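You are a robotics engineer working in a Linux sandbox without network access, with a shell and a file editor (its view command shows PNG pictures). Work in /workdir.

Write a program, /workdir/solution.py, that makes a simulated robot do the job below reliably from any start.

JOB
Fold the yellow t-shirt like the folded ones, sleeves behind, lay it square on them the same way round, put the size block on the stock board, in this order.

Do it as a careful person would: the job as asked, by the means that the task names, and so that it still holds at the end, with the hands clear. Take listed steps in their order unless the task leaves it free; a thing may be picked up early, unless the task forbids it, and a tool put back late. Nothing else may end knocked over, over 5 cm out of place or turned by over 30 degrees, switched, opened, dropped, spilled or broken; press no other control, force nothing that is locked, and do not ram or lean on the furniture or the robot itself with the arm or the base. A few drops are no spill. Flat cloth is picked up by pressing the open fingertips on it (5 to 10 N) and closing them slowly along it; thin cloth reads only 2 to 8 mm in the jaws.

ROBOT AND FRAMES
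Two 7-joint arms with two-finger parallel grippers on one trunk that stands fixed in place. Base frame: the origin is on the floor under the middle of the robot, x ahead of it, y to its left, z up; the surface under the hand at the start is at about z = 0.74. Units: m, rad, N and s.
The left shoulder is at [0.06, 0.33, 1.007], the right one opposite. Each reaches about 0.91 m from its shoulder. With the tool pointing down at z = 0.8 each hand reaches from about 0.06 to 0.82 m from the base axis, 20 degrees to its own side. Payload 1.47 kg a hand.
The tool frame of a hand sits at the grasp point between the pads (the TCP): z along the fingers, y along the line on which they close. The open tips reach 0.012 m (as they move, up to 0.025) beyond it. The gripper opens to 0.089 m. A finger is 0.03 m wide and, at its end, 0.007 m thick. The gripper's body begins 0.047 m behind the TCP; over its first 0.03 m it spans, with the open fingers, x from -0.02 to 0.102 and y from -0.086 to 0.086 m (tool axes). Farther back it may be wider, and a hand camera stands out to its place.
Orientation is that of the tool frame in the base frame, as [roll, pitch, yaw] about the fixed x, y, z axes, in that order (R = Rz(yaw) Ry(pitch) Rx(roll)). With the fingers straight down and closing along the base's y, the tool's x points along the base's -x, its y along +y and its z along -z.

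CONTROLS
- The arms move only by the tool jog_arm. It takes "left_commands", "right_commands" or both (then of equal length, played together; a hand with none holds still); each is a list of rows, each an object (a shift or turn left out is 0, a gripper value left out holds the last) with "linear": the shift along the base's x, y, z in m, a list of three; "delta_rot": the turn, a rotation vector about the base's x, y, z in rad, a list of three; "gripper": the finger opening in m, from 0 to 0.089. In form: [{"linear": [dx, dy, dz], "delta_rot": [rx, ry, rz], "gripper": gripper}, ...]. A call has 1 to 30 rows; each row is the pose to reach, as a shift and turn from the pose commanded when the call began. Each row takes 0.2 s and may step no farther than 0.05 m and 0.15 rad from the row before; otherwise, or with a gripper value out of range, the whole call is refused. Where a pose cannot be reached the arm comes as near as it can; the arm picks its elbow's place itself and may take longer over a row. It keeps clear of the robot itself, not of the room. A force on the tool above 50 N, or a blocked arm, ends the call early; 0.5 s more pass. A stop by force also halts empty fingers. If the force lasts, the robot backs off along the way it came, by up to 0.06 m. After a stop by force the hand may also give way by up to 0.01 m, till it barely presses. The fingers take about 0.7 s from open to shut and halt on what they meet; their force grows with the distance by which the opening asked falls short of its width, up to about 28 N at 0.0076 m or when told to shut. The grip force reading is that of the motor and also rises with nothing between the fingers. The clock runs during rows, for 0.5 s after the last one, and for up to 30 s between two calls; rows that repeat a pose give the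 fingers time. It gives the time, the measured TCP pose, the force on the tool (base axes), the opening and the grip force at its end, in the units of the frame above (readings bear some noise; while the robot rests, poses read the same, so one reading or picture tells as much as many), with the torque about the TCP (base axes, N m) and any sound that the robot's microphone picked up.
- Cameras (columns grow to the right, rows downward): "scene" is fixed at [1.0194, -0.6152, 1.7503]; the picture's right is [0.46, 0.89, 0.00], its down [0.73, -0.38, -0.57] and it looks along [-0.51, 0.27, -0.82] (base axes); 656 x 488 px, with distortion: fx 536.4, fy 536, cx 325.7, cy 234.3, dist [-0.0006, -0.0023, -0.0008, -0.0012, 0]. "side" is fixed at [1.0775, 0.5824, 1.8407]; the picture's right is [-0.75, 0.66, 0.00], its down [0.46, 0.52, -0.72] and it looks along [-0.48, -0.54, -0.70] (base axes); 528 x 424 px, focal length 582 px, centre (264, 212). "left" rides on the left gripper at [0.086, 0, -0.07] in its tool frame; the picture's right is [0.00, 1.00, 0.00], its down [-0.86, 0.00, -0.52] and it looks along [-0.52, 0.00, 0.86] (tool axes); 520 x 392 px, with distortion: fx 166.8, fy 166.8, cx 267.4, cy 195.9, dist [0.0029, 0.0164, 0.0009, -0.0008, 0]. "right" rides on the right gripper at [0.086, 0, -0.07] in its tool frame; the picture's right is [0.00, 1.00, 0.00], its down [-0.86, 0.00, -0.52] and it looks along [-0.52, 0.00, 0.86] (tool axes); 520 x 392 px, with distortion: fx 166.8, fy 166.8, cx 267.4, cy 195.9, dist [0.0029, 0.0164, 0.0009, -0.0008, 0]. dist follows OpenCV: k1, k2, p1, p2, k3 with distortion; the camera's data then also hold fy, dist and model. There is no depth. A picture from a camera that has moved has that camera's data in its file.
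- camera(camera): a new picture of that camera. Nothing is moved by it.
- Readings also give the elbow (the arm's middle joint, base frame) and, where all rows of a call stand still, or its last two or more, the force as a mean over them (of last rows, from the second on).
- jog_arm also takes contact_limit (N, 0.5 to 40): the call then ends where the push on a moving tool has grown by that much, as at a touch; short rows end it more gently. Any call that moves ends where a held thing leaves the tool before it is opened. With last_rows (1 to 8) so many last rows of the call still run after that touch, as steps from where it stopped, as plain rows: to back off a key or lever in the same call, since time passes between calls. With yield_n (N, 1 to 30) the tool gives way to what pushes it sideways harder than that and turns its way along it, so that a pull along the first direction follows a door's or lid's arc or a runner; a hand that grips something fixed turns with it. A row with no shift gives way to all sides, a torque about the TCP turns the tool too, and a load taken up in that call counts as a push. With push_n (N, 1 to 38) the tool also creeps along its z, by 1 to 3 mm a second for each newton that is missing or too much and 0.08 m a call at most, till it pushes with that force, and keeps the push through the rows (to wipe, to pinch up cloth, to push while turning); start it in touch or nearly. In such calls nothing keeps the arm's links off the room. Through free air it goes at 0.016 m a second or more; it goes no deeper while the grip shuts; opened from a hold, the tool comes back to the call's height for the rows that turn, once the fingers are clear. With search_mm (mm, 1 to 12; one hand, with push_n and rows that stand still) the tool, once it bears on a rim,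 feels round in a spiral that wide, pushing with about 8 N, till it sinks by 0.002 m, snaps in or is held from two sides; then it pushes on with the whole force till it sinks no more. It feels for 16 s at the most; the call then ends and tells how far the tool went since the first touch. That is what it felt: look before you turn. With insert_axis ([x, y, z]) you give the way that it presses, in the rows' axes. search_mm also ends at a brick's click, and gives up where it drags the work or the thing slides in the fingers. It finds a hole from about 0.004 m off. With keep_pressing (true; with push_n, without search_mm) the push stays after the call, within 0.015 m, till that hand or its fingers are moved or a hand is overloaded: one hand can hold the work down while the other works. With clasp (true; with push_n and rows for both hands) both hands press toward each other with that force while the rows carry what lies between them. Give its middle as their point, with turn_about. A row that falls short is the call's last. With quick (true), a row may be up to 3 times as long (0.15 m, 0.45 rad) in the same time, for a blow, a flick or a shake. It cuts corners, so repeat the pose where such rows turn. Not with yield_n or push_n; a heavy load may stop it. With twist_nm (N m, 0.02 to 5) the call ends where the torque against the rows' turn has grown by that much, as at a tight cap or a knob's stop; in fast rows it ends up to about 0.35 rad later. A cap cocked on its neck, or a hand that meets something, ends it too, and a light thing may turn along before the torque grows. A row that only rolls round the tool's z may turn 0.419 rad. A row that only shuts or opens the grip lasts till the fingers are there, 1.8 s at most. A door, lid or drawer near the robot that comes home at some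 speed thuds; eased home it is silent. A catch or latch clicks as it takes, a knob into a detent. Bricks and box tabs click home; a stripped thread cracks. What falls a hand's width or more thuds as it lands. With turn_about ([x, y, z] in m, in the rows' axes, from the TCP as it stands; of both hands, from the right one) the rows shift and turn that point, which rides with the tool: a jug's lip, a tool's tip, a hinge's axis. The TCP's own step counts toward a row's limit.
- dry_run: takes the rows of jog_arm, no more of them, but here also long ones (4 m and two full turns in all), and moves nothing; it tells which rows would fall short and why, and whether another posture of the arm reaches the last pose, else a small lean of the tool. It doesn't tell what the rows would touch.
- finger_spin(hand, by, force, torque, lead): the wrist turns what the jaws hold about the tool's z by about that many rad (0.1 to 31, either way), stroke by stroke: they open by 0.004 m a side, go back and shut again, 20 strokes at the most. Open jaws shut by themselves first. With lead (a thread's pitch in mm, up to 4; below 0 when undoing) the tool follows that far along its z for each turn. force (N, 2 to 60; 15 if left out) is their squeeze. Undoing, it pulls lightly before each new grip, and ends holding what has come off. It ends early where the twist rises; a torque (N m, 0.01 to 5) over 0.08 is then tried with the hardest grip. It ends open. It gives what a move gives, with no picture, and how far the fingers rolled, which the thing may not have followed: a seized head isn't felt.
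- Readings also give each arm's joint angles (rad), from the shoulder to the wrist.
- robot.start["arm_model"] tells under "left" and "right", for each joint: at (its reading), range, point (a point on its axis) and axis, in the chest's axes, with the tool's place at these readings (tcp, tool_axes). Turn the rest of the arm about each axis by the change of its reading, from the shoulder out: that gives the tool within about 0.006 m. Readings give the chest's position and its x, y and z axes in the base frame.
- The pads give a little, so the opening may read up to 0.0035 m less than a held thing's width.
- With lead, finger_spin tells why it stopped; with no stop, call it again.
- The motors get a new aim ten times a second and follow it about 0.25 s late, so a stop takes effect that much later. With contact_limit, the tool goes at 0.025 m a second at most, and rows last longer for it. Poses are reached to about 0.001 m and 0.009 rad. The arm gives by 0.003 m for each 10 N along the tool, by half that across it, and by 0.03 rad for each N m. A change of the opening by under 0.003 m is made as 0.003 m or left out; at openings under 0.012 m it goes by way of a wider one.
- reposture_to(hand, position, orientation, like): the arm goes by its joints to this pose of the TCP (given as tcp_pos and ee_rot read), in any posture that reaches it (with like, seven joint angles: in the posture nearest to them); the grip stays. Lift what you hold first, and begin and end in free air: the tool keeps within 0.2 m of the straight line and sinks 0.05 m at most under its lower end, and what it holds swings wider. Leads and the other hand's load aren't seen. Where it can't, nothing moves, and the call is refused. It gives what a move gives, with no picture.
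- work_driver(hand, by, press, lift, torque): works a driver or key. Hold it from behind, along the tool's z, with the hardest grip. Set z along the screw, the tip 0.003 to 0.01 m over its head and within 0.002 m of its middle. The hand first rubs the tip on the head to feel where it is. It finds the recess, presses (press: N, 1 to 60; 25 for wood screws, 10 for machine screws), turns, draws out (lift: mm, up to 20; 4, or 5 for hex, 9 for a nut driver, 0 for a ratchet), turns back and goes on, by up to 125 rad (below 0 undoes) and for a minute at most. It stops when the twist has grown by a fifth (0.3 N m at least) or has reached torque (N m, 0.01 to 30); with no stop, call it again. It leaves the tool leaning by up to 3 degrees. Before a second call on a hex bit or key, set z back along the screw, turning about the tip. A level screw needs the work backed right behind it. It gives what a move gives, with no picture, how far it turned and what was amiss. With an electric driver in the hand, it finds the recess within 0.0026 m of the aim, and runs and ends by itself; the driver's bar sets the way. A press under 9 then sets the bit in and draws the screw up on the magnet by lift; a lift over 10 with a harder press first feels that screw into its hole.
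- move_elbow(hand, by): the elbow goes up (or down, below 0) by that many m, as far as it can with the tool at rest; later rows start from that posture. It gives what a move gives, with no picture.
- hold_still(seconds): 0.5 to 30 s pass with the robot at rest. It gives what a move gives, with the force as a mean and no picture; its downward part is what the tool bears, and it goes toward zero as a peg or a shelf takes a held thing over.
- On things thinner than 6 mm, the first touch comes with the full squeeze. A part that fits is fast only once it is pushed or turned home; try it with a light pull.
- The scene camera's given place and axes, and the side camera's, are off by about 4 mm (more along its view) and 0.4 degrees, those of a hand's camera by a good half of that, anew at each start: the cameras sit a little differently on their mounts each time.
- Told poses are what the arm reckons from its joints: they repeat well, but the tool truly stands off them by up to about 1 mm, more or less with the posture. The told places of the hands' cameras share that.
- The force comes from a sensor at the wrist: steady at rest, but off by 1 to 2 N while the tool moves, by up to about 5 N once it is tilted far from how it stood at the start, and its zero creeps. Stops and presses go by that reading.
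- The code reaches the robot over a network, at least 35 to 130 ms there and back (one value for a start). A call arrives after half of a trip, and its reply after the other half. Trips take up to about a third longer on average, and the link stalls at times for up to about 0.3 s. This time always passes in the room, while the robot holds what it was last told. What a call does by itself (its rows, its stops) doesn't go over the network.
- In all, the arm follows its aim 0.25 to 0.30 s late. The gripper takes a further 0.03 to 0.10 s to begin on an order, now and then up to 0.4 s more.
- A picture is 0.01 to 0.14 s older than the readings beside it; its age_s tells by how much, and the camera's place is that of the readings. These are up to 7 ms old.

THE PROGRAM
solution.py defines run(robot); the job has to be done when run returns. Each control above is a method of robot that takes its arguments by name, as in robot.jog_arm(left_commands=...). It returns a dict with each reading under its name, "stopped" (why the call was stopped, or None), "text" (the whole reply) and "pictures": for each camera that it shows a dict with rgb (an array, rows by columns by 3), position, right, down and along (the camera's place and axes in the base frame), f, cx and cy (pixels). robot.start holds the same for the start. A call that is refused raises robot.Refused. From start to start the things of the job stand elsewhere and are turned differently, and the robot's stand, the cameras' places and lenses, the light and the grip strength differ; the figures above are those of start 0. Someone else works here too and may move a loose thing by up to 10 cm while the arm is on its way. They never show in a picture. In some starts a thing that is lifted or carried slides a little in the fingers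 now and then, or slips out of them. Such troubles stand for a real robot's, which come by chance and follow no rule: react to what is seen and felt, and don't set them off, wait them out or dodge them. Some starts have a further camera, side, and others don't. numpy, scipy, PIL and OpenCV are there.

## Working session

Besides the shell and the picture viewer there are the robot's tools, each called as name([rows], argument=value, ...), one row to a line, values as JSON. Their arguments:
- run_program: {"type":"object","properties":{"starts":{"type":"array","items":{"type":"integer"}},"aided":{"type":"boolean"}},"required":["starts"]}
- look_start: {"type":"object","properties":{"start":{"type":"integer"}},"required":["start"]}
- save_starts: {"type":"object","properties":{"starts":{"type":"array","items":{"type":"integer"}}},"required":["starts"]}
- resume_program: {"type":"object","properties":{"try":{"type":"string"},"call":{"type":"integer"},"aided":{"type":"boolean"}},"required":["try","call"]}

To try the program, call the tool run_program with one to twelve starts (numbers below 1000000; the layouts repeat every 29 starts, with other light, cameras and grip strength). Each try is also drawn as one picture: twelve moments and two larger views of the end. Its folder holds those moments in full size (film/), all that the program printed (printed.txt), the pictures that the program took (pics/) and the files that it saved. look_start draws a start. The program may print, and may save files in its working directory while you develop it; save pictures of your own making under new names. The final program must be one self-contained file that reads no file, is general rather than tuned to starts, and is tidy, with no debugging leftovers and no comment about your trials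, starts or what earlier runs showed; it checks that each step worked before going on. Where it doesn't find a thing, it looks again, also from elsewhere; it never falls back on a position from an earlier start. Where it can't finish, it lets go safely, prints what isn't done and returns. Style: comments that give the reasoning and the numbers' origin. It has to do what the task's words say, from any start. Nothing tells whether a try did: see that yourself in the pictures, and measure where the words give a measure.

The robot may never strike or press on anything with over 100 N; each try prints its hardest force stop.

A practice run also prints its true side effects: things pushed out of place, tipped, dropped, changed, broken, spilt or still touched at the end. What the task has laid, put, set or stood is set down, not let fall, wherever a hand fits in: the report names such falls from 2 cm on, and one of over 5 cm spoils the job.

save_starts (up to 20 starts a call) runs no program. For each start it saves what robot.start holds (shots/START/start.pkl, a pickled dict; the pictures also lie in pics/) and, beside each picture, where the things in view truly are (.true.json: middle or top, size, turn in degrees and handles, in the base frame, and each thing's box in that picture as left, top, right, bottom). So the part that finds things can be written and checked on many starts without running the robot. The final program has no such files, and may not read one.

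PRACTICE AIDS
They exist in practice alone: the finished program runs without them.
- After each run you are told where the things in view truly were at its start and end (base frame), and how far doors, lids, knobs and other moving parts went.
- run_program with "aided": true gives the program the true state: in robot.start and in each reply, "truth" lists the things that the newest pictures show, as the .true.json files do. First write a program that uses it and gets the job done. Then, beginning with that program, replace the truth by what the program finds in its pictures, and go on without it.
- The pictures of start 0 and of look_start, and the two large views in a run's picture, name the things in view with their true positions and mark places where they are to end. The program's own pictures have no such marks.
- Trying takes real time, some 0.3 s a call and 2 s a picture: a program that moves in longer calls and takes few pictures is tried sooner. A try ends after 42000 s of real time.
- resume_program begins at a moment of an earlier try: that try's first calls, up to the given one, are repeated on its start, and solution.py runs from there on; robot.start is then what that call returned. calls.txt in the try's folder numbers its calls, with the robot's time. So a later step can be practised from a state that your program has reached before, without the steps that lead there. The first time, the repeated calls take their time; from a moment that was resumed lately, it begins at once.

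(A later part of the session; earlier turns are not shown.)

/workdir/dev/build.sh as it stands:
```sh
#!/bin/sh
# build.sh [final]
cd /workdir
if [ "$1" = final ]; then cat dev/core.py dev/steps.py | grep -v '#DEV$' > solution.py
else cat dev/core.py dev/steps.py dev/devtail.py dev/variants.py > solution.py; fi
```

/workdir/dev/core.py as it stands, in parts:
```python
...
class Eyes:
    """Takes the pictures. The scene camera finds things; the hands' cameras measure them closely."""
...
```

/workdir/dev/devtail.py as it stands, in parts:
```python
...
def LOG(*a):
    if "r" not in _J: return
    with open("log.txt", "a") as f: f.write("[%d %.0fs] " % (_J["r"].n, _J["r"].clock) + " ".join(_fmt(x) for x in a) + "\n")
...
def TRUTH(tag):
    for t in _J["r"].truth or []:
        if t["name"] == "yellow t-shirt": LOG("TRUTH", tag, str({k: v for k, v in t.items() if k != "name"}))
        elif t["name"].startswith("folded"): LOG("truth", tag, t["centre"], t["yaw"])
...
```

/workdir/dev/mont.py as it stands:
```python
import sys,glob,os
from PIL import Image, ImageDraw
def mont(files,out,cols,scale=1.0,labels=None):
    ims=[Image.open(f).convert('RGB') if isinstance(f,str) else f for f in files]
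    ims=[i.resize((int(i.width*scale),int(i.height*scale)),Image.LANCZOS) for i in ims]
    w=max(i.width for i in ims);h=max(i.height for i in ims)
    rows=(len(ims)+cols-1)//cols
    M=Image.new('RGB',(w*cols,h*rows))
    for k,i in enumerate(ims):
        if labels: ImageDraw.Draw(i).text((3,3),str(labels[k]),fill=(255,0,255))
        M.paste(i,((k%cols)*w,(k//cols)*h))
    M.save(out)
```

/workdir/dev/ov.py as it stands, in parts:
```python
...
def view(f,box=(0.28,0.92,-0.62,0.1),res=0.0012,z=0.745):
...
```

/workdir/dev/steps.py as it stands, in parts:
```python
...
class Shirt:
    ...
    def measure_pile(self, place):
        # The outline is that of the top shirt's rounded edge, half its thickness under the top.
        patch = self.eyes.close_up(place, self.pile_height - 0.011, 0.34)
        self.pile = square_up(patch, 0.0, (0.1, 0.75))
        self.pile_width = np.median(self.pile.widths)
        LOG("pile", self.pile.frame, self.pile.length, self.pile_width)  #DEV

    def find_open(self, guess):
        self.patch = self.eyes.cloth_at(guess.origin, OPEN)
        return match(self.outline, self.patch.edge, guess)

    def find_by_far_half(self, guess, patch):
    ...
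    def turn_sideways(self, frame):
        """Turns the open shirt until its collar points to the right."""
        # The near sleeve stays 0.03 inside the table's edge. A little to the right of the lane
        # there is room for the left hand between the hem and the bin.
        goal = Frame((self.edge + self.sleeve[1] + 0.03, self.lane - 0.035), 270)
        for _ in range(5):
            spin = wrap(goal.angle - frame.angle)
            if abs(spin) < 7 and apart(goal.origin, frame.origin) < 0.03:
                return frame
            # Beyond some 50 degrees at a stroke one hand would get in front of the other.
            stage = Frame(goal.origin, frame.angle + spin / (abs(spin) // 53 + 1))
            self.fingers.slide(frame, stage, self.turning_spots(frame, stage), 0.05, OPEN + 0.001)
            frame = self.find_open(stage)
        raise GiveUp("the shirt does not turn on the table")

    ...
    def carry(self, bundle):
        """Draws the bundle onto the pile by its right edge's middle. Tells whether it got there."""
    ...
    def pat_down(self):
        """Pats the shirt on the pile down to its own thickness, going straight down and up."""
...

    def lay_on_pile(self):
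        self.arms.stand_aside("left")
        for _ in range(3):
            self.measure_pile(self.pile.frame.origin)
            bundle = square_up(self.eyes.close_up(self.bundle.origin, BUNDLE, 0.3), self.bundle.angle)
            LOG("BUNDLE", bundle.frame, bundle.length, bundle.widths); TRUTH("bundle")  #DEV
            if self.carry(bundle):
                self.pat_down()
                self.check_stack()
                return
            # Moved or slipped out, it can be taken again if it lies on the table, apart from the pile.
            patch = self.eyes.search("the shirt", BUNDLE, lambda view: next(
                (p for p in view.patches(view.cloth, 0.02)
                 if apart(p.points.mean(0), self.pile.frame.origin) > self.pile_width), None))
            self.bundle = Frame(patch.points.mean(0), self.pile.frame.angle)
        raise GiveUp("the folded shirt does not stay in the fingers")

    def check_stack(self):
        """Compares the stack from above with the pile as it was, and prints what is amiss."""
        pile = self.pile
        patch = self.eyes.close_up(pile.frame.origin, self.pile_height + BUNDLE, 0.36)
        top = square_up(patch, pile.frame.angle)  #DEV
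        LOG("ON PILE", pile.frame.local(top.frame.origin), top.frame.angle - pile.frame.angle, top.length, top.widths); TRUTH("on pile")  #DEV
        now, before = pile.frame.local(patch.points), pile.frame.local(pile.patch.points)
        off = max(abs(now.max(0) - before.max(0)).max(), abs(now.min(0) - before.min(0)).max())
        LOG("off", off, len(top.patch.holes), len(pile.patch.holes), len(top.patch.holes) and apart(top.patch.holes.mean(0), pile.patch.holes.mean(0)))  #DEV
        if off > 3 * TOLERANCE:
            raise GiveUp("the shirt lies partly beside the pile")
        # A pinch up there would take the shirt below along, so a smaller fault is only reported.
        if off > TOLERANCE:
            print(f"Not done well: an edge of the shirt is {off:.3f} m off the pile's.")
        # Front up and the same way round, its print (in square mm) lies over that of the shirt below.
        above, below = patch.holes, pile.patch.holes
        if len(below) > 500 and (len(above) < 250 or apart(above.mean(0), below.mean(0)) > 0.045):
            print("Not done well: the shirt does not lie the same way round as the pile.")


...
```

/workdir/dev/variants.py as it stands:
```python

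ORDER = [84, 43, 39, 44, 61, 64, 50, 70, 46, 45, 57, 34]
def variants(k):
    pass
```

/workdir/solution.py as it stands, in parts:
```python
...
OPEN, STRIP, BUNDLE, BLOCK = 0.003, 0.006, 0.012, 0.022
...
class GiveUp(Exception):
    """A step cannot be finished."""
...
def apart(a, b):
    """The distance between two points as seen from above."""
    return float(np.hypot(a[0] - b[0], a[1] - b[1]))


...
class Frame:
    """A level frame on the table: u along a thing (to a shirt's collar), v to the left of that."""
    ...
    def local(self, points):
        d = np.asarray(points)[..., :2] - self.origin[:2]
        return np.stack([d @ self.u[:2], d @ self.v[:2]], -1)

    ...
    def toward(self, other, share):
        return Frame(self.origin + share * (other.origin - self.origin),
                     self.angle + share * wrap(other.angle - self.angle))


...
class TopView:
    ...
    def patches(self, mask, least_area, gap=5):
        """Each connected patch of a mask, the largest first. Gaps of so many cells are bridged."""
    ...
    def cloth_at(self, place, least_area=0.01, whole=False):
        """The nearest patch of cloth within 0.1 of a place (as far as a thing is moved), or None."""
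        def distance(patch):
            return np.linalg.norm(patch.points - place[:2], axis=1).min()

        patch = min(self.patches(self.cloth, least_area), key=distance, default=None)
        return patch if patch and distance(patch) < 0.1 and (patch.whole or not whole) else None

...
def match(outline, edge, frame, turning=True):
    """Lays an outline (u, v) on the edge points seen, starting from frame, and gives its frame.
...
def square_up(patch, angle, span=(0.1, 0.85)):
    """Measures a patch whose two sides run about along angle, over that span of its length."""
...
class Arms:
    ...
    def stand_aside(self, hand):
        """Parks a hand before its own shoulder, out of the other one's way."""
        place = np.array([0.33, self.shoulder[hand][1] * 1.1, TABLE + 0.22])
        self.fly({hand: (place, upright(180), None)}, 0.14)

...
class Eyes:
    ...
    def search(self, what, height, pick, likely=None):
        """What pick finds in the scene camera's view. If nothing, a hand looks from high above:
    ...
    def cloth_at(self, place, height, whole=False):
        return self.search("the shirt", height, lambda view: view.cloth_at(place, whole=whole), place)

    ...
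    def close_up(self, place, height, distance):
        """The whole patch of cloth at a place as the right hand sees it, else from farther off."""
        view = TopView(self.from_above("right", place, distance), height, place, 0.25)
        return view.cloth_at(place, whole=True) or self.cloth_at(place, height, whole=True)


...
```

```bash
cd /workdir && python3 - <<'E'
def rep(old,new):
    global s
    assert s.count(old)==1,old
    s=s.replace(old,new)
p='dev/steps.py'; s=open(p).read()
rep("""    def find_open(self, guess):
        self.patch = self.eyes.cloth_at(guess.origin, OPEN)
        return match(self.outline, self.patch.edge, guess)
""","""    def find_open(self, before, aim):
        \"\"\"The open shirt's frame after a slide, which it may have followed fully, partly or not.\"\"\"
        self.patch = self.eyes.cloth_at(aim.origin, OPEN)
        edge, tree = self.patch.edge, cKDTree(self.outline)
        fits = [match(self.outline, edge, before.toward(aim, share)) for share in (1, 0.5, 0)]
        return min(fits, key=lambda frame: tree.query(frame.local(edge))[0].mean())
""")
rep("frame = self.find_open(stage)","frame = self.find_open(frame, stage)")
i=s.index("    def lay_on_pile(self):"); j=s.index("    def check_stack(self):")
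s=s[:i]+'''    def lay_on_pile(self):
        def off_pile(patch):
            return apart(patch.points.mean(0), self.pile.frame.origin)

        self.arms.stand_aside("left")
        for _ in range(3):
            self.measure_pile(self.pile.frame.origin)
            bundle = square_up(self.eyes.close_up(self.bundle.origin, BUNDLE, 0.3), self.bundle.angle)
            LOG("BUNDLE", bundle.frame, bundle.length, bundle.widths); TRUTH("bundle")  #DEV
            if self.carry(bundle):
                break
            # Moved or slipped out, it can be taken again if it lies on the table, apart from the pile.
            patch = self.eyes.search("the shirt", BUNDLE, lambda view: max(
                view.patches(view.cloth, 0.02), key=off_pile, default=None))
            if off_pile(patch) < self.pile_width:
                break
            self.bundle = Frame(patch.points.mean(0), bundle.frame.angle)
        else:
            raise GiveUp("the folded shirt does not stay in the fingers")
        self.pat_down()
        self.check_stack()

'''+s[j:]
open(p,'w').write(s)
E
sh dev/build.sh final; awk '{ if (length($0)>104) print FILENAME": "FNR": "length($0) }' solution.py; time python3 dev/faults.py 14 | grep -E "moved|slip|none"; python3 dev/faults.py 26 | grep -E "moved|slip|none"
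```

```text
none    run                          ()       hit 0 calls 110 box [-0.122 -0.117] [0.121 0.111] []
slip    drag                         (1,)     hit 1 calls 127 box [-0.122 -0.117] [0.122 0.112] []
slip    drag                         (2,)     hit 1 calls 127 box [-0.122 -0.116] [0.122 0.111] []
slip    fold_over                    (1,)     hit 1 calls 130 box [-0.123 -0.117] [0.121 0.112] []
slip    fold_over                    (2,)     hit 1 calls 121 box [-0.121 -0.117] [0.122 0.11 ] []
slip    fold_over                    (3,)     hit 1 calls  86 box [-0.441  0.393] [0.012 0.621] ["Not done: fold the shirt, lay it on the pile, put the size block on the board (('turn', 'right'))."]
slip    carry+move                   (3,)     hit 1 calls 122 box [-0.121 -0.117] [0.122 0.111] []
slip    carry+move                   (4,)     hit 1 calls 112 box [-0.123 -0.072] [0.121 0.156] ["Not done well: an edge of the shirt is 0.051 m off the pile's."]
moved   slide                        (1,)     hit 1 calls 114 box [-0.123 -0.117] [0.121 0.11 ] []
moved   fold_side+hover              (1,)     hit 1 calls 123 box [-0.123 -0.118] [0.121 0.112] []
moved   fold_side+hover              (2,)     hit 1 calls 116 box [-0.123 -0.116] [0.123 0.112] []
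moved   fold_half+hover              (1,)     hit 1 calls 123 box [-0.122 -0.117] [0.122 0.111] []
moved   turn_strip                   (1,)     hit 1 calls 114 box [-0.124 -0.116] [0.121 0.111] []
moved   carry+hover                  (1,)     hit 1 calls 118 box [-0.122 -0.117] [0.121 0.111] []
none    run                          ()       hit 0 calls 110 box [-0.122 -0.121] [0.124 0.108] []
slip    drag                         (1,)     hit 1 calls 120 box [-0.123 -0.121] [0.123 0.107] []
slip    drag                         (2,)     hit 1 calls 127 box [-0.123 -0.121] [0.124 0.107] []
slip    fold_over                    (1,)     hit 1 calls 130 box [-0.123 -0.121] [0.124 0.107] []
slip    fold_over                    (2,)     hit 1 calls 121 box [-0.123 -0.122] [0.123 0.107] []
slip    fold_over                    (3,)     hit 1 calls  86 box [-0.444  0.396] [0.008 0.624] ["Not done: fold the shirt, lay it on the pile, put the size block on the board (('turn', 'right'))."]
slip    carry+move                   (3,)     hit 1 calls 122 box [-0.123 -0.121] [0.123 0.107] []
slip    carry+move                   (4,)     hit 1 calls 112 box [-0.121 -0.075] [0.124 0.153] ["Not done well: an edge of the shirt is 0.051 m off the pile's."]
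moved   slide                        (1,)     hit 1 calls 114 box [-0.122 -0.121] [0.124 0.108] []
moved   fold_side+hover              (1,)     hit 1 calls 123 box [-0.122 -0.12 ] [0.123 0.107] []
moved   fold_side+hover              (2,)     hit 1 calls 116 box [-0.123 -0.122] [0.123 0.107] []
moved   fold_half+hover              (1,)     hit 1 calls 123 box [-0.123 -0.122] [0.124 0.106] []
moved   turn_strip                   (1,)     hit 1 calls 114 box [-0.122 -0.121] [0.124 0.108] []
moved   carry+hover                  (1,)     hit 1 calls 118 box [-0.122 -0.121] [0.124 0.107] []
real	1m20.510s
user	2m33.777s
sys	0m5.259s
```

```bash
cd /workdir && sh dev/build.sh && python3 dev/fake.py 13 2>&1 | tail -3 && grep -c outside /tmp/fake/13/log.txt
```

```text
   FAKE: block left at [ 0.454 -0.661] 0.76
   bin {}
   sim time 173 calls 111 cloth-pile [-0.    -0.006]
8
```

run_program(starts=[145,146,147,149,152,153,154,156,163,165,167,169], aided=true)

```text
start 145: the program ran to its end; ended at 195 s after 111 calls; force stops 0; side effects: none; picture: runs/017_start145/film.png
truly, at the start (base frame, m): yellow t-shirt middle [0.632, -0.255, 0.742], its own corners (two of the hem, then the upper outer ends) [[0.401, -0.423, 0.742], [0.399, -0.09, 0.742], [0.745, -0.002, 0.743], [0.748, -0.507, 0.742]], the middle of its top edge [0.834, -0.254, 0.742], 100% lying open; size block middle [0.497, 0.145, 0.751], turned -95.0 degrees; stock board top [0.577, -0.686, 0.745], turned -97.0 degrees; plywood shirt bin middle [0.704, 0.132, 0.765], turned -89.0 degrees
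truly, at the end (base frame, m): yellow t-shirt middle [0.604, -0.687, 0.798], its own corners (two of the hem, then the upper outer ends) [[0.69, -0.667, 0.8], [0.687, -0.726, 0.802], [0.647, -0.648, 0.801], [0.634, -0.731, 0.809]], the middle of its top edge [0.715, -0.695, 0.788], 28% lying open; size block middle [0.455, -0.684, 0.756], turned -96.0 degrees; stock board top [0.577, -0.686, 0.745], turned -97.0 degrees

start 146: the program ran to its end; ended at 219 s after 127 calls; force stops 0; side effects: none; picture: runs/017_start146/film.png
truly, at the start (base frame, m): yellow t-shirt middle [0.669, -0.206, 0.742], its own corners (two of the hem, then the upper outer ends) [[0.866, 0.001, 0.742], [0.928, -0.326, 0.742], [0.604, -0.476, 0.743], [0.509, 0.02, 0.742]], the middle of its top edge [0.47, -0.244, 0.742], 100% lying open; size block middle [0.554, 0.147, 0.751], turned -57.0 degrees; stock board top [0.626, -0.653, 0.745], turned -78.0 degrees; folded yellow t-shirt middle [0.661, -0.643, 0.776], turned -77.0 degrees; stock board middle [0.626, -0.653, 0.742], turned -78.0 degrees; folded yellow t-shirt middle [0.67, -0.64, 0.755], turned -78.0 degrees; plywood shirt bin middle [0.854, 0.156, 0.765], turned -79.0 degrees
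truly, at the end (base frame, m): yellow t-shirt middle [0.653, -0.651, 0.797], its own corners (two of the hem, then the upper outer ends) [[0.739, -0.611, 0.796], [0.751, -0.669, 0.802], [0.683, -0.637, 0.791], [0.68, -0.678, 0.798]], the middle of its top edge [0.759, -0.628, 0.791], 29% lying open; size block middle [0.508, -0.684, 0.756], turned -166.0 degrees

start 147: the program ran to its end; ended at 208 s after 120 calls; force stops 0; side effects: none; picture: runs/017_start147/film.png
truly, at the start (base frame, m): yellow t-shirt middle [0.669, -0.155, 0.742], its own corners (two of the hem, then the upper outer ends) [[0.896, 0.018, 0.742], [0.905, -0.315, 0.742], [0.561, -0.411, 0.743], [0.547, 0.094, 0.742]], the middle of its top edge [0.467, -0.161, 0.742], 100% lying open; size block middle [0.533, 0.214, 0.751], turned -72.0 degrees; stock board top [0.63, -0.565, 0.745], turned -90.0 degrees
truly, at the end (base frame, m): yellow t-shirt middle [0.656, -0.562, 0.797], its own corners (two of the hem, then the upper outer ends) [[0.745, -0.527, 0.796], [0.735, -0.596, 0.795], [0.7, -0.52, 0.796], [0.682, -0.6, 0.805]], the middle of its top edge [0.767, -0.561, 0.788], 28% lying open; size block middle [0.508, -0.567, 0.756], turned -178.0 degrees; stock board top [0.63, -0.565, 0.745], turned -90.0 degrees; stock board middle [0.63, -0.565, 0.742], turned -90.0 degrees; folded yellow t-shirt middle [0.666, -0.565, 0.776], turned -89.0 degrees

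start 149: the program ran to its end; ended at 197 s after 113 calls; force stops 0; side effects: none; picture: runs/017_start149/film.png
truly, at the start (base frame, m): yellow t-shirt middle [0.619, -0.256, 0.742], its own corners (two of the hem, then the upper outer ends) [[0.829, -0.062, 0.742], [0.869, -0.393, 0.742], [0.536, -0.52, 0.743], [0.475, -0.019, 0.742]], the middle of its top edge [0.418, -0.28, 0.742], 100% lying open; size block middle [0.49, 0.128, 0.751], turned -97.0 degrees; stock board top [0.578, -0.7, 0.745], turned -96.0 degrees; folded yellow t-shirt middle [0.614, -0.702, 0.776], turned -95.0 degrees; stock board middle [0.578, -0.7, 0.742], turned -96.0 degrees; folded yellow t-shirt middle [0.62, -0.711, 0.755], turned -96.0 degrees
truly, at the end (base frame, m): yellow t-shirt middle [0.605, -0.703, 0.797], its own corners (two of the hem, then the upper outer ends) [[0.691, -0.678, 0.796], [0.68, -0.745, 0.794], [0.649, -0.67, 0.795], [0.63, -0.744, 0.801]], the middle of its top edge [0.719, -0.714, 0.788], 29% lying open; size block middle [0.455, -0.689, 0.756], turned 176.0 degrees; stock board top [0.578, -0.701, 0.745], turned -96.0 degrees

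start 152: the program ran to its end; ended at 186 s after 111 calls; force stops 0; side effects: none; picture: runs/017_start152/film.png
truly, at the start (base frame, m): yellow t-shirt middle [0.632, -0.255, 0.742], its own corners (two of the hem, then the upper outer ends) [[0.39, -0.407, 0.742], [0.411, -0.074, 0.742], [0.763, -0.011, 0.743], [0.73, -0.515, 0.742]], the middle of its top edge [0.834, -0.268, 0.742], 100% lying open; size block middle [0.482, 0.118, 0.751], turned -103.0 degrees; stock board top [0.58, -0.665, 0.745], turned -90.0 degrees; folded yellow t-shirt middle [0.616, -0.663, 0.776], turned -89.0 degrees; stock board middle [0.58, -0.665, 0.742], turned -90.0 degrees; folded yellow t-shirt middle [0.623, -0.668, 0.755], turned -91.0 degrees
truly, at the end (base frame, m): yellow t-shirt middle [0.606, -0.663, 0.798], its own corners (two of the hem, then the upper outer ends) [[0.695, -0.629, 0.801], [0.697, -0.687, 0.798], [0.633, -0.695, 0.795], [0.637, -0.696, 0.801]], the middle of its top edge [0.713, -0.659, 0.789], 27% lying open; size block middle [0.457, -0.667, 0.756], turned -178.0 degrees

start 153: the program ran to its end; ended at 187 s after 111 calls; force stops 0; side effects: none; picture: runs/017_start153/film.png
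truly, at the start (base frame, m): yellow t-shirt middle [0.632, -0.256, 0.742], its own corners (two of the hem, then the upper outer ends) [[0.384, -0.397, 0.742], [0.419, -0.066, 0.742], [0.772, -0.017, 0.743], [0.72, -0.519, 0.742]], the middle of its top edge [0.833, -0.277, 0.742], 100% lying open; size block middle [0.521, 0.153, 0.751], turned -118.0 degrees; stock board top [0.58, -0.665, 0.745], turned -90.0 degrees; folded yellow t-shirt middle [0.616, -0.663, 0.776], turned -89.0 degrees; stock board middle [0.58, -0.665, 0.742], turned -90.0 degrees; folded yellow t-shirt middle [0.623, -0.668, 0.755], turned -91.0 degrees; plywood shirt bin middle [0.711, 0.14, 0.765], turned -87.0 degrees
truly, at the end (base frame, m): yellow t-shirt middle [0.605, -0.662, 0.797], its own corners (two of the hem, then the upper outer ends) [[0.692, -0.627, 0.797], [0.691, -0.697, 0.795], [0.624, -0.621, 0.796], [0.639, -0.701, 0.799]], the middle of its top edge [0.717, -0.664, 0.788], 28% lying open; size block middle [0.455, -0.666, 0.756], turned -178.0 degrees

start 154: the program ran to its end; ended at 199 s after 113 calls; force stops 0; side effects: none; picture: runs/017_start154/film.png
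truly, at the start (base frame, m): yellow t-shirt middle [0.619, -0.256, 0.742], its own corners (two of the hem, then the upper outer ends) [[0.816, -0.049, 0.742], [0.878, -0.376, 0.742], [0.554, -0.526, 0.743], [0.459, -0.03, 0.742]], the middle of its top edge [0.42, -0.294, 0.742], 100% lying open; size block middle [0.525, 0.109, 0.751], turned -110.0 degrees; stock board top [0.58, -0.681, 0.745], turned -94.0 degrees; folded yellow t-shirt middle [0.616, -0.682, 0.776], turned -93.0 degrees; stock board middle [0.58, -0.681, 0.742], turned -94.0 degrees; plywood shirt bin middle [0.756, 0.102, 0.765], turned -92.0 degrees; folded yellow t-shirt middle [0.623, -0.689, 0.755], turned -95.0 degrees
truly, at the end (base frame, m): yellow t-shirt middle [0.599, -0.682, 0.798], its own corners (two of the hem, then the upper outer ends) [[0.689, -0.654, 0.797], [0.679, -0.713, 0.795], [0.631, -0.651, 0.795], [0.632, -0.72, 0.803]], the middle of its top edge [0.715, -0.687, 0.788], 28% lying open; size block middle [0.452, -0.668, 0.756], turned -92.0 degrees; stock board top [0.58, -0.681, 0.745], turned -94.0 degrees

start 156: the program ran to its end; ended at 193 s after 121 calls; force stops 0; side effects: none; picture: runs/017_start156/film.png
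truly, at the start (base frame, m): yellow t-shirt middle [0.619, -0.254, 0.742], its own corners (two of the hem, then the upper outer ends) [[0.87, -0.117, 0.742], [0.829, -0.448, 0.742], [0.475, -0.491, 0.743], [0.536, 0.01, 0.742]], the middle of its top edge [0.418, -0.23, 0.742], 100% lying open; size block middle [0.513, 0.14, 0.751], turned -96.0 degrees; stock board top [0.578, -0.681, 0.745], turned -91.0 degrees; folded yellow t-shirt middle [0.613, -0.68, 0.776], turned -90.0 degrees; stock board middle [0.578, -0.681, 0.742], turned -91.0 degrees; folded yellow t-shirt middle [0.621, -0.685, 0.755], turned -92.0 degrees; plywood shirt bin middle [0.84, 0.08, 0.765], turned -114.0 degrees
truly, at the end (base frame, m): yellow t-shirt middle [0.604, -0.679, 0.797], its own corners (two of the hem, then the upper outer ends) [[0.693, -0.636, 0.797], [0.683, -0.693, 0.795], [0.651, -0.63, 0.795], [0.635, -0.725, 0.8]], the middle of its top edge [0.717, -0.671, 0.788], 28% lying open; size block middle [0.453, -0.679, 0.756], turned -180.0 degrees

start 163: the program ran to its end; ended at 200 s after 111 calls; force stops 0; side effects: none; picture: runs/017_start163/film.png
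truly, at the start (base frame, m): yellow t-shirt middle [0.632, -0.255, 0.742], its own corners (two of the hem, then the upper outer ends) [[0.394, -0.412, 0.742], [0.407, -0.08, 0.742], [0.756, -0.008, 0.743], [0.737, -0.512, 0.742]], the middle of its top edge [0.834, -0.263, 0.742], 100% lying open; size block middle [0.479, 0.115, 0.751], turned -87.0 degrees; stock board top [0.58, -0.697, 0.745], turned -92.0 degrees; folded yellow t-shirt middle [0.615, -0.697, 0.776], turned -92.0 degrees; stock board middle [0.58, -0.697, 0.742], turned -92.0 degrees; folded yellow t-shirt middle [0.623, -0.703, 0.755], turned -93.0 degrees
truly, at the end (base frame, m): yellow t-shirt middle [0.608, -0.695, 0.798], its own corners (two of the hem, then the upper outer ends) [[0.693, -0.667, 0.796], [0.698, -0.733, 0.798], [0.612, -0.782, 0.796], [0.64, -0.73, 0.809]], the middle of its top edge [0.715, -0.704, 0.788], 28% lying open; size block middle [0.46, -0.695, 0.756], turned 179.0 degrees

start 165: the program ran to its end; ended at 201 s after 123 calls; force stops 0; side effects: none; picture: runs/017_start165/film.png
truly, at the start (base frame, m): yellow t-shirt middle [0.619, -0.305, 0.742], its own corners (two of the hem, then the upper outer ends) [[0.845, -0.13, 0.742], [0.857, -0.463, 0.742], [0.514, -0.562, 0.743], [0.495, -0.057, 0.742]], the middle of its top edge [0.417, -0.313, 0.742], 100% lying open; size block middle [0.479, 0.069, 0.751], turned -111.0 degrees; stock board top [0.581, -0.732, 0.745], turned -99.0 degrees
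truly, at the end (base frame, m): yellow t-shirt middle [0.608, -0.735, 0.797], its own corners (two of the hem, then the upper outer ends) [[0.705, -0.711, 0.798], [0.687, -0.785, 0.796], [0.661, -0.711, 0.794], [0.628, -0.781, 0.805]], the middle of its top edge [0.716, -0.746, 0.788], 29% lying open; size block middle [0.459, -0.719, 0.756], turned 172.0 degrees; stock board top [0.581, -0.732, 0.745], turned -99.0 degrees

start 167: the program ran to its end; ended at 184 s after 110 calls; force stops 0; side effects: none; picture: runs/017_start167/film.png
truly, at the start (base frame, m): yellow t-shirt middle [0.632, -0.255, 0.742], its own corners (two of the hem, then the upper outer ends) [[0.394, -0.412, 0.742], [0.407, -0.08, 0.742], [0.757, -0.008, 0.743], [0.737, -0.512, 0.742]], the middle of its top edge [0.834, -0.263, 0.742], 100% lying open; size block middle [0.513, 0.104, 0.751], turned -91.0 degrees; stock board top [0.578, -0.663, 0.745], turned -94.0 degrees; folded yellow t-shirt middle [0.614, -0.664, 0.776], turned -94.0 degrees; stock board middle [0.578, -0.663, 0.742], turned -94.0 degrees
truly, at the end (base frame, m): yellow t-shirt middle [0.606, -0.67, 0.798], its own corners (two of the hem, then the upper outer ends) [[0.697, -0.655, 0.799], [0.702, -0.714, 0.799], [0.642, -0.641, 0.803], [0.631, -0.705, 0.806]], the middle of its top edge [0.713, -0.674, 0.792], 27% lying open; size block middle [0.456, -0.646, 0.756], turned 176.0 degrees; stock board top [0.578, -0.663, 0.745], turned -94.0 degrees

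start 169: the program ran to its end; ended at 216 s after 126 calls; force stops 0; side effects: none; picture: runs/017_start169/film.png
truly, at the start (base frame, m): yellow t-shirt middle [0.632, -0.256, 0.742], its own corners (two of the hem, then the upper outer ends) [[0.38, -0.389, 0.742], [0.425, -0.06, 0.742], [0.78, -0.021, 0.743], [0.711, -0.522, 0.742]], the middle of its top edge [0.832, -0.283, 0.742], 100% lying open; size block middle [0.503, 0.124, 0.751], turned -81.0 degrees; stock board top [0.576, -0.7, 0.745], turned -87.0 degrees; folded yellow t-shirt middle [0.612, -0.696, 0.776], turned -87.0 degrees; stock board middle [0.576, -0.7, 0.742], turned -87.0 degrees; folded yellow t-shirt middle [0.622, -0.698, 0.755], turned -88.0 degrees
truly, at the end (base frame, m): yellow t-shirt middle [0.604, -0.691, 0.798], its own corners (two of the hem, then the upper outer ends) [[0.695, -0.647, 0.799], [0.688, -0.701, 0.799], [0.641, -0.719, 0.797], [0.612, -0.654, 0.791]], the middle of its top edge [0.716, -0.678, 0.788], 28% lying open; size block middle [0.455, -0.7, 0.756], turned -176.0 degrees
```

```bash
cd /workdir && for s in 145 146 147 149 152 153 154 156 163 165 167 169; do echo "== $s: $(cat runs/017_start$s/printed.txt)"; grep -h outside runs/017_start$s/log.txt | awk '{printf "%s/%s ", $4,$5}'; echo; grep -E "off |ASTRAY|SEARCH|refused|block \[|block now" runs/017_start$s/log.txt | cut -c1-200; grep STOP runs/017_start$s/log.txt | grep -v "as much as was asked" | cut -c1-160; done; python3 dev/skew.py 017; python3 dev/onpile.py 017 145 146 147 149 152 153 154 156 163 165 167 169
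```

```text
== 145: 
0.000/0.737 0.000/0.961 0.000/1.000 0.000/0.609 0.000/0.866 0.000/0.954 0.000/1.001 0.000/0.813 
[92 165s] off 0.005 3313 2802 0.015
[98 173s] block [0.496,0.147,0.74] [50.99,31.474] 85.237 [0.005,-0.006]
[108 190s] block now [0.457,-0.684,0.74]
== 146: 
0.000/0.710 0.000/0.810 0.000/1.000 0.000/0.728 0.000/0.974 0.000/0.791 0.000/0.997 0.000/0.997 
[95 167s] off 0.013 3485 2988 0.014
[101 176s] block [0.554,0.152,0.74] [31.618,51.31] 33.690 [0.007,0.005]
[110 193s] block now None
[114 198s] block [0.489,-0.399,0.74] [51.621,31.899] 59.036 [0.005,0.007]
[124 214s] block now [0.512,-0.685,0.74]
[107 189s] STOP stopped in row 18 (right hand): the held thing left the tool; the commanded pose is now the measured one
== 147: 
0.000/0.716 0.000/0.796 0.000/0.997 0.000/0.626 0.000/0.936 0.000/0.816 0.000/0.993 0.000/0.968 
[8 9s] ASTRAY right [0.673,-0.556,0.874] [0.475,-0.354,0.917] ['right hand out of reach, approached as far as the arm can: row 5 (row 5: joint 7 at its end (1 is at the shoulder); short by 0.035 m and
[9 10s] ASTRAY left [0.36,0.168,0.952] [0.359,0.132,0.941] ['right hand out of reach, approached as far as the arm can: row 1 (row 1: joint 2, 7 at its end (1 is at the shoulder); short by 0.024 m and
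[9 10s] ASTRAY right [0.475,-0.424,0.937] [0.474,-0.367,0.922] ['right hand out of reach, approached as far as the arm can: row 1 (row 1: joint 2, 7 at its end (1 is at the shoulder); short by 0.024 m
[101 178s] off 0.007 3367 2967 0.017
[107 187s] block [0.535,0.217,0.74] [31.623,51.229] 18.435 [0.007,0.005]
[117 205s] block now [0.513,-0.57,0.74]
== 149: 
0.000/0.880 0.000/0.938 0.000/1.000 0.000/0.736 0.000/0.921 0.000/0.985 0.000/0.999 0.000/0.970 
[94 166s] off 0.013 3328 2875 0.014
[100 175s] block [0.49,0.132,0.74] [51.598,31.877] 82.875 [0.005,0.007]
[110 193s] block now [0.458,-0.689,0.74]
== 152: 
0.000/0.712 0.000/0.899 0.000/1.000 0.000/0.465 0.000/0.813 0.000/0.919 0.000/0.999 0.000/0.903 
[92 156s] off 0.006 3209 2922 0.015
[98 164s] block [0.48,0.118,0.74] [50.818,31.33] 77.005 [0.005,0.007]
[108 182s] block now [0.458,-0.665,0.74]
== 153: 
0.000/0.952 0.000/0.929 0.000/1.000 0.000/0.814 0.000/0.982 0.000/0.933 0.000/1.000 0.000/0.984 
[92 155s] off 0.010 3557 2948 0.018
[98 164s] block [0.521,0.157,0.74] [52.255,32.732] 60.945 [-0.021,-0.017]
[108 182s] block now [0.458,-0.665,0.74]
== 154: 
0.000/0.648 0.000/0.716 0.000/0.991 0.000/0.465 0.000/0.936 0.000/0.694 0.000/0.985 0.000/0.993 
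[94 167s] off 0.009 3390 2980 0.010
[100 175s] block [0.525,0.106,0.74] [50.92,31.355] 70.017 [0.005,0.002]
[110 194s] block now [0.451,-0.668,0.74]
== 156: 
0.000/0.856 0.000/0.961 0.000/1.000 0.000/0.755 0.000/0.953 0.000/0.996 0.000/0.999 0.045/1.117 0.000/0.997 
[102 165s] off 0.006 3307 2817 0.014
[108 172s] block [0.512,0.14,0.74] [49.453,30.349] 84.289 [0.005,0.007]
[118 189s] block now [0.454,-0.677,0.74]
== 163: 
0.000/0.733 0.000/0.738 0.000/0.999 0.000/0.810 0.000/0.265 0.000/0.848 0.000/0.982 0.000/0.710 
[92 167s] off 0.010 3165 3061 0.019
[98 176s] block [0.478,0.116,0.74] [31.14,50.664] 2.386 [0.007,0.005]
[108 195s] block now [0.461,-0.696,0.74]
== 165: 
0.000/0.820 0.000/0.922 0.000/1.000 0.000/0.807 0.000/0.942 0.000/0.953 0.000/0.999 0.000/0.965 
[94 163s] off 0.012 3472 2847 0.023
[100 171s] block [0.48,0.07,0.74] [50.562,31.016] 69.444 [0.005,0.007]
[110 181s] block [0.405,0.03,0.74] [50.585,30.808] 70.346 [0.005,0.007]
[120 197s] block now [0.462,-0.719,0.74]
== 167: 
0.000/0.752 0.000/0.949 0.000/1.000 0.000/0.652 0.000/0.872 0.000/0.964 0.000/0.999 0.000/0.911 
[91 155s] off 0.013 3713 3049 0.019
[97 163s] block [0.512,0.108,0.74] [31.0,52.0] 0.000 [0.007,0.005]
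[107 180s] block now [0.459,-0.645,0.74]
== 169: 
0.000/0.902 0.000/0.933 0.000/1.000 0.000/0.733 0.000/0.931 0.000/0.985 0.000/0.999 0.000/0.973 
[92 159s] off 0.012 3275 2960 0.015
[98 168s] block [0.504,0.123,0.74] [31.537,51.195] 8.130 [0.007,0.005]
[109 188s] block now None
[113 194s] block [0.468,-0.121,0.74] [51.595,31.898] 66.501 [0.005,0.007]
[123 212s] block now [0.457,-0.702,0.74]
[104 178s] STOP stopped in row 11 (right hand): the held thing left the tool; the commanded pose is now the measured one
017  145   1.5   0.4   3.5   1.8 |    89    96  -111    91  -100   -94    95   -92   102     4   817
017  146  -1.1  -3.3  -2.4  -1.9 |    91    90  -102    94  -110   -95    84  -106    99    -6   815
017  147   0.7  -2.7   2.5   2.0 |    90    96  -108    94  -100   -82    96   -92   101     0   818
017  149  -4.2  -1.4  -2.5   1.0 |    96    90   -98   104  -106   -93    99   -98   105    -2   817
017  152   4.0   1.3   6.2   6.2 |    81    99  -113    85   -95   -88   101   -84    97     2   817
017  153  -2.4  -1.0  -1.0  -0.1 |    94    89  -105    98  -109   -89    93   -93   101    -2   816
017  154   3.9   0.8   2.3   4.5 |    83    98  -118    84  -110   -91    98   -87    99     0   815
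017  156   3.4   1.7   6.1   5.9 |    85    97  -119    85  -100   -90   104   -84   102     9   815
017  163  -2.2  -4.4   1.3  -0.8 |    93    93  -103   100   -99   -82    91   -96    99    -5   818
017  165  -0.1  -2.1   0.9   1.5 |    88    96  -109    96  -106   -90    93   -97    99     4   818
017  167   0.1  -0.8   0.6   0.3 |    89    89  -106    89  -104   -99    91  -102    99    -4   815
017  169   1.2   1.4   2.5   3.5 |    91   103  -108    99  -101   -77   101   -72   105    11   819
mean       0.4  -0.8   1.7   2.0  89.6  95.2 -108.9  93.7 -103.8 -89.7  96.0 -92.5 101.0   1.0 816.7
sd         2.5   1.9   2.7   2.5   4.2   4.2   6.0   6.3   4.8   6.0   5.3   8.8   2.5   5.4   1.4
```

View /workdir/dev/m2.png

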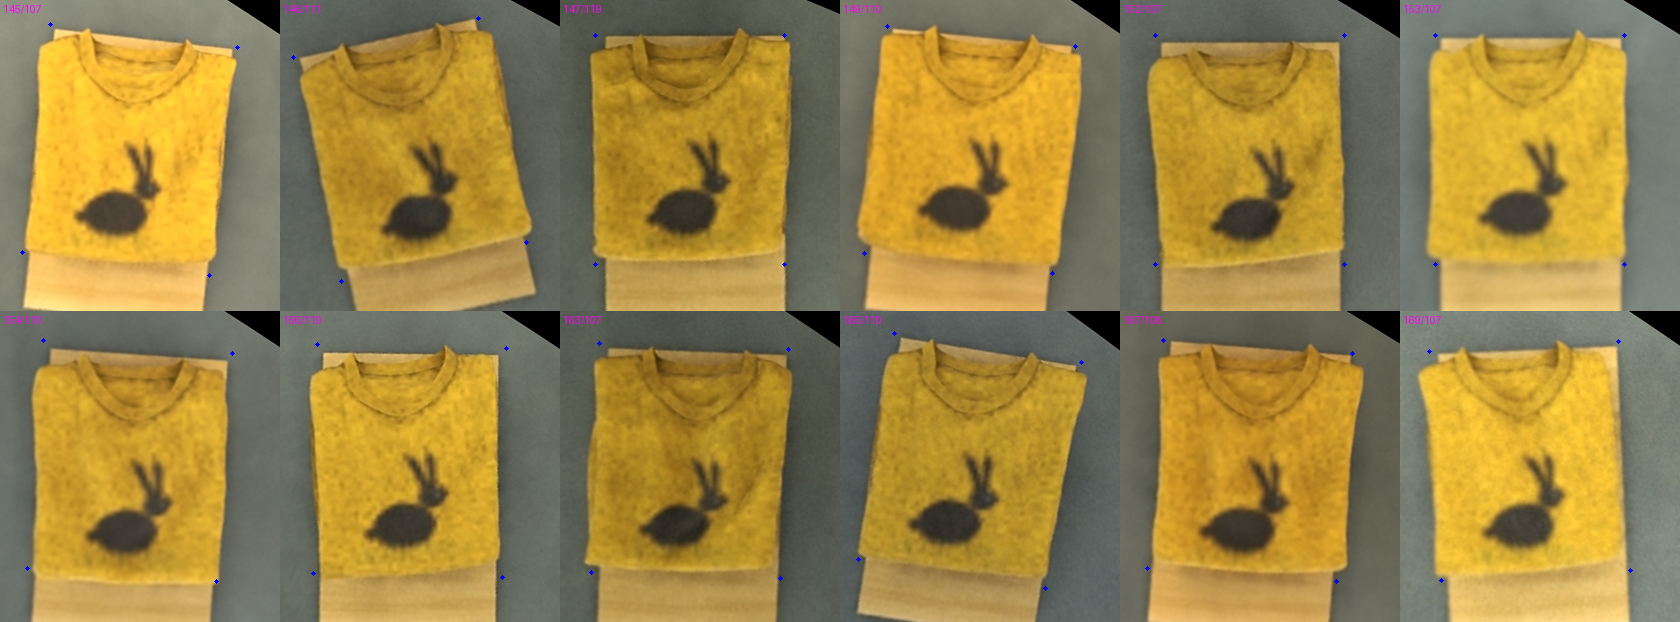

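```bash
cd /workdir && head -14 runs/017_start147/log.txt | cut -c1-420; head -14 runs/017_start147/joints.txt | cut -c1-220; echo; grep -n -A14 "folded over" runs/017_start156/log.txt | tail -16 | cut -c1-200; ls runs/017_start156/pics | grep png | tr '\n' ' '; echo; ls runs/017_start153/pics | grep png | tail -8 | tr '\n' ' '; cat dev/sv.py | head -30
```

```text
[0 0s] 147 2 {}
[3 2s] survey F(0.683,-0.155,181.5) 0.451 [0.113,0.258] [-0.221,0.164] 0.396
[5 5s] REPOSTURE right None
[8 9s] ASTRAY right [0.673,-0.556,0.874] [0.475,-0.354,0.917] ['right hand out of reach, approached as far as the arm can: row 5 (row 5: joint 7 at its end (1 is at the shoulder); short by 0.035 m and 0.244 rad)']
[9 10s] ASTRAY left [0.36,0.168,0.952] [0.359,0.132,0.941] ['right hand out of reach, approached as far as the arm can: row 1 (row 1: joint 2, 7 at its end (1 is at the shoulder); short by 0.024 m and 0.0 rad)']
[9 10s] ASTRAY right [0.475,-0.424,0.937] [0.474,-0.367,0.922] ['right hand out of reach, approached as far as the arm can: row 1 (row 1: joint 2, 7 at its end (1 is at the shoulder); short by 0.024 m and 0.0 rad)']
[11 18s] REPOSTURE right None
[13 25s] STOP stopped in row 19 (right hand): the force on the tool changed by as much as was asked; the commanded pose now 
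[13 25s] touched 0.0456 l [0.36,0.132,0.929] F[0, 0, 0] w0.0888 r [0.673,-0.556,0.786] F[0, 0, 0] w0.0300
[16 27s] pile F(0.669,-0.566,1.4) 0.225 0.184
[16 27s] stroke 1 [235.0,45.0] 0.049
[18 31s] outside 0.000 0.716
[20 35s] slid 4.4 l [0.657,-0.038,0.747] F[1, 0, 5] w0.0505 r [0.686,-0.345,0.743] F[-1, 0, 4] w0.0497
[23 38s]    match F(0.687,-0.193,224.6) 697 [0.001,0.004,0.012]
1 l [0.36,0.098,0.92] y0 [0.5, -0.3, 0.1, 2.4, 0.0, 1.0, -2.5] r [0.36,-0.263,0.92] y0 [1.3, -1.0, -0.9, 2.6, -0.8, 1.3, -2.3]
4 l [0.36,0.098,0.92] y0 [0.5, -0.3, 0.1, 2.4, 0.0, 1.0, -2.5] r [0.36,-0.263,0.92] y0 [1.3, -1.0, -0.9, 2.6, -0.8, 1.4, -2.3]
6 l [0.36,0.098,0.92] y0 [0.5, -0.3, 0.1, 2.4, 0.0, 1.0, -2.5] r [0.359,-0.239,0.919] y-17 [0.3, -0.5, -0.0, 2.6, -0.0, 1.0, -2.5]
8 l [0.36,0.098,0.92] y0 [0.5, -0.3, 0.1, 2.4, 0.0, 1.0, -2.5] r [0.475,-0.354,0.893] y47 [1.9, -1.7, -1.0, 2.2, -1.4, 2.1, -3.1]
9 l [0.359,0.132,0.929] y0 [0.5, -0.3, 0.1, 2.5, 0.0, 1.0, -2.6] r [0.474,-0.367,0.898] y47 [2.1, -2.0, -0.8, 2.2, -1.6, 2.4, -3.1]
10 l [0.359,0.132,0.929] y0 [0.5, -0.3, 0.1, 2.5, 0.0, 1.0, -2.6] r [0.474,-0.367,0.899] y47 [2.1, -2.0, -0.8, 2.2, -1.6, 2.4, -3.1]
12 l [0.36,0.132,0.929] y0 [0.5, -0.3, 0.1, 2.5, 0.0, 1.0, -2.6] r [0.673,-0.556,0.85] y159 [-0.4, 0.7, 0.1, 1.3, -0.1, 1.2, 0.0]
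13 l [0.36,0.132,0.929] y0 [0.5, -0.3, 0.1, 2.5, 0.0, 1.0, -2.6] r [0.673,-0.556,0.786] y159 [-0.4, 0.8, 0.1, 1.3, -0.1, 1.0, 0.1]
14 l [0.36,0.132,0.929] y0 [0.5, -0.3, 0.1, 2.5, 0.0, 1.0, -2.6] r [0.673,-0.555,0.836] y159 [-0.4, 0.7, 0.1, 1.3, -0.1, 1.1, 0.0]
15 l [0.359,0.132,0.929] y0 [0.5, -0.3, 0.1, 2.5, 0.0, 1.0, -2.6] r [0.612,-0.533,0.982] y159 [-0.5, 0.2, 0.1, 1.8, -0.0, 0.9, 0.0]
17 l [0.767,-0.025,0.786] y129 [0.4, 1.2, -0.0, 0.7, 0.2, 0.9, -0.6] r [0.576,-0.267,0.783] y159 [-0.1, 0.4, 0.2, 2.0, -0.1, 0.7, 0.6]
19 l [0.769,-0.026,0.753] y129 [0.4, 1.3, -0.0, 0.7, 0.2, 0.9, -0.6] r [0.576,-0.268,0.746] y159 [-0.1, 0.5, 0.2, 2.0, -0.2, 0.6, 0.6]
20 l [0.657,-0.038,0.747] y173 [0.9, 0.9, -0.4, 1.5, 0.3, 0.5, 0.4] r [0.686,-0.345,0.743] y203 [-0.3, 0.8, 0.3, 1.5, -0.3, 0.9, -0.3]
21 l [0.655,-0.038,0.772] y173 [0.9, 0.8, -0.4, 1.5, 0.2, 0.6, 0.4] r [0.686,-0.345,0.77] y203 [-0.3, 0.8, 0.4, 1.5, -0.3, 0.9, -0.3]

53-[72 108s] hem -0.037 0.006 0.203 -0.000 {'left': '[0.166,-0.065]', 'right': '[0.168,0.067]'}
54:[73 112s] folded over l [0.594,-0.101,0.765] F[0, -1, 1] w0.0077 r [0.596,-0.235,0.764] F[0, 1, 1] w0.0056
55-[76 116s] folded F(0.593,-0.163,180.5) F(0.543,-0.170,178.5) 0.240 [0.168,0.172,0.174,0.174,0.174,0.176,0.176,0.176,0.178,0.178,0.178,0.178]
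56-[79 120s] pile F(0.613,-0.677,0.5) 0.219 0.179
57-[81 123s] BUNDLE F(0.537,-0.168,-1.4) 0.219 [0.181,0.179,0.177,0.176,0.176,0.176,0.175,0.174,0.172,0.172,0.172,0.174]
58-[81 123s] TRUTH bundle {'centre': [0.531, -0.169, 0.752], 'corners': [[0.634, -0.093, 0.766], [0.428, -0.077, 0.754], [0.429, -0.256, 0.745], [0.641, -0.251, 0.76]], 'top_z': 0.776, 'own_corners': 
59-[83 125s] outside 0.045 1.117
60-[87 130s] pile F(0.612,-0.677,0.5) 0.218 0.178
61-[89 133s] BUNDLE F(0.537,-0.168,-1.4) 0.219 [0.18,0.179,0.177,0.176,0.176,0.176,0.175,0.174,0.172,0.172,0.173,0.174]
62-[89 133s] TRUTH bundle {'centre': [0.531, -0.169, 0.752], 'corners': [[0.634, -0.093, 0.766], [0.428, -0.077, 0.754], [0.429, -0.256, 0.745], [0.641, -0.251, 0.76]], 'top_z': 0.776, 'own_corners': 
63-[91 135s] outside 0.000 0.997
64-[93 139s] pinched l [0.33,0.363,0.96] F[0, 0, 0] w0.0205 r [0.538,-0.224,0.746] F[0, -1, 5] w0.0084
65-[95 145s] laid l [0.33,0.363,0.96] F[0, 0, 0] w0.0205 r [0.613,-0.738,0.802] F[0, 0, 1] w0.0081
66-[102 165s] ON PILE [0.001,0.002] 1.397 0.226 [0.179,0.178,0.179,0.181,0.182,0.184,0.184,0.185,0.186,0.186,0.185,0.185]
67-[102 165s] TRUTH on pile {'centre': [0.604, -0.679, 0.797], 'corners': [[0.7, -0.583, 0.798], [0.495, -0.594, 0.8], [0.513, -0.77, 0.789], [0.718, -0.765, 0.801]], 'top_z': 0.815, 'own_corners': [[
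68-[102 165s] truth on pile [0.613,-0.68,0.776] -90.000
000_left.png 000_right.png 000_scene.png 000_side.png 002_scene.png 003_scene.png 007_scene.png 013_right.png 016_scene.png 022_scene.png 024_scene.png 030_scene.png 032_left.png 033_right.png 034_scene.png 039_scene.png 044_scene.png 046_left.png 047_right.png 048_scene.png 058_scene.png 060_scene.png 066_scene.png 068_scene.png 074_scene.png 076_left.png 077_right.png 078_scene.png 083_scene.png 088_scene.png 091_right.png 094_right.png 096_scene.png 098_scene.png 100_right.png 102_right.png 105_scene.png 119_right.png 121_right.png 123_scene.png 125_right.png 127_right.png 137_right.png 140_scene.png 
093_scene.png 107_right.png 109_right.png 111_scene.png 113_right.png 115_right.png 125_right.png 128_scene.png """sv.py RUN cam idx[,idx..] start... : the idx-th pictures of a camera as top views -> dev/m2.png. env BOX RES Z COLS RAW"""
import sys,glob,os; sys.path.insert(0,'/workdir/dev')
from mont import mont
from geo import *
from PIL import Image
run,cam,idx=sys.argv[1:4]; idx=[int(k) for k in idx.split(',')]
box=eval(os.environ.get('BOX','(0.26,0.86,-0.33,0.30)')); res=float(os.environ.get('RES',0.0016)); z=float(os.environ.get('Z',0.745))
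ims=[];labs=[]
for st in sys.argv[4:]:
    d=f'/workdir/runs/{run}_start{st}'; fs=sorted(glob.glob(f'{d}/pics/*_{cam}.png'))
    T=truth(int(st)%29); y0=[t for t in T if t['name']=='yellow t-shirt'][0]['centre'][1]; x0=0
    if os.environ.get('PILE'): b=[t for t in T if t['name']=='stock board'][0]; x0,y0=b.get('top',b.get('centre'))[:2]; x0+=0.036
    for k in idx:
        if k>=len(fs): ims.append(Image.new('RGB',(10,10))); labs.append(''); continue
        c=loadpic(fs[k])
        if os.environ.get('RAW'):
            im=Image.fromarray(c['rgb']); cr=eval(os.environ['RAW']); im=im.crop(cr[:4]); im=im.resize((int(im.width*cr[4]),int(im.height*cr[4])),Image.LANCZOS)
        else:
            B=(box[0]+x0,box[1]+x0,box[2]+y0,box[3]+y0); a=ortho(c,z,*B,res).copy()
            for x in np.arange(0.2,1.05,0.1):
                for y in np.arange(-1.0,0.35,0.1): cv2.circle(a,(int(round((B[3]-y)/res)),int(round((B[1]-x)/res))),1,(0,255,255),-1)
            im=Image.fromarray(a)
        ims.append(im); labs.append(f'{st}/{os.path.basename(fs[k])[:3]} #{k}')
mont(ims,'/workdir/dev/m2.png',int(os.environ.get('COLS',4)),labels=labs)
```

```bash
cd /workdir && python3 - <<'E'
import sys; sys.path.insert(0,'dev')
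from mont import mont
from PIL import Image
F=['runs/017_start156/pics/088_scene.png','runs/017_start156/pics/096_scene.png','runs/017_start153/pics/113_right.png','runs/017_start147/pics/000_scene.png']
ims=[Image.open(f).convert('RGB').resize((656,488)) for f in F]
mont(ims,'dev/m2.png',2,labels=[f[9:] for f in F])
E
head -12 runs/017_start147/calls.txt | cut -c1-260
```

```text
1 1.6 s jog_arm
2 1.7 s camera
3 1.9 s camera
4 2.9 s jog_arm
5 5.0 s reposture_to
6 6.7 s jog_arm
7 6.8 s camera
8 9.4 s jog_arm
9 10.4 s jog_arm
10 11.2 s jog_arm
11 18.0 s reposture_to
12 20.3 s jog_arm
```

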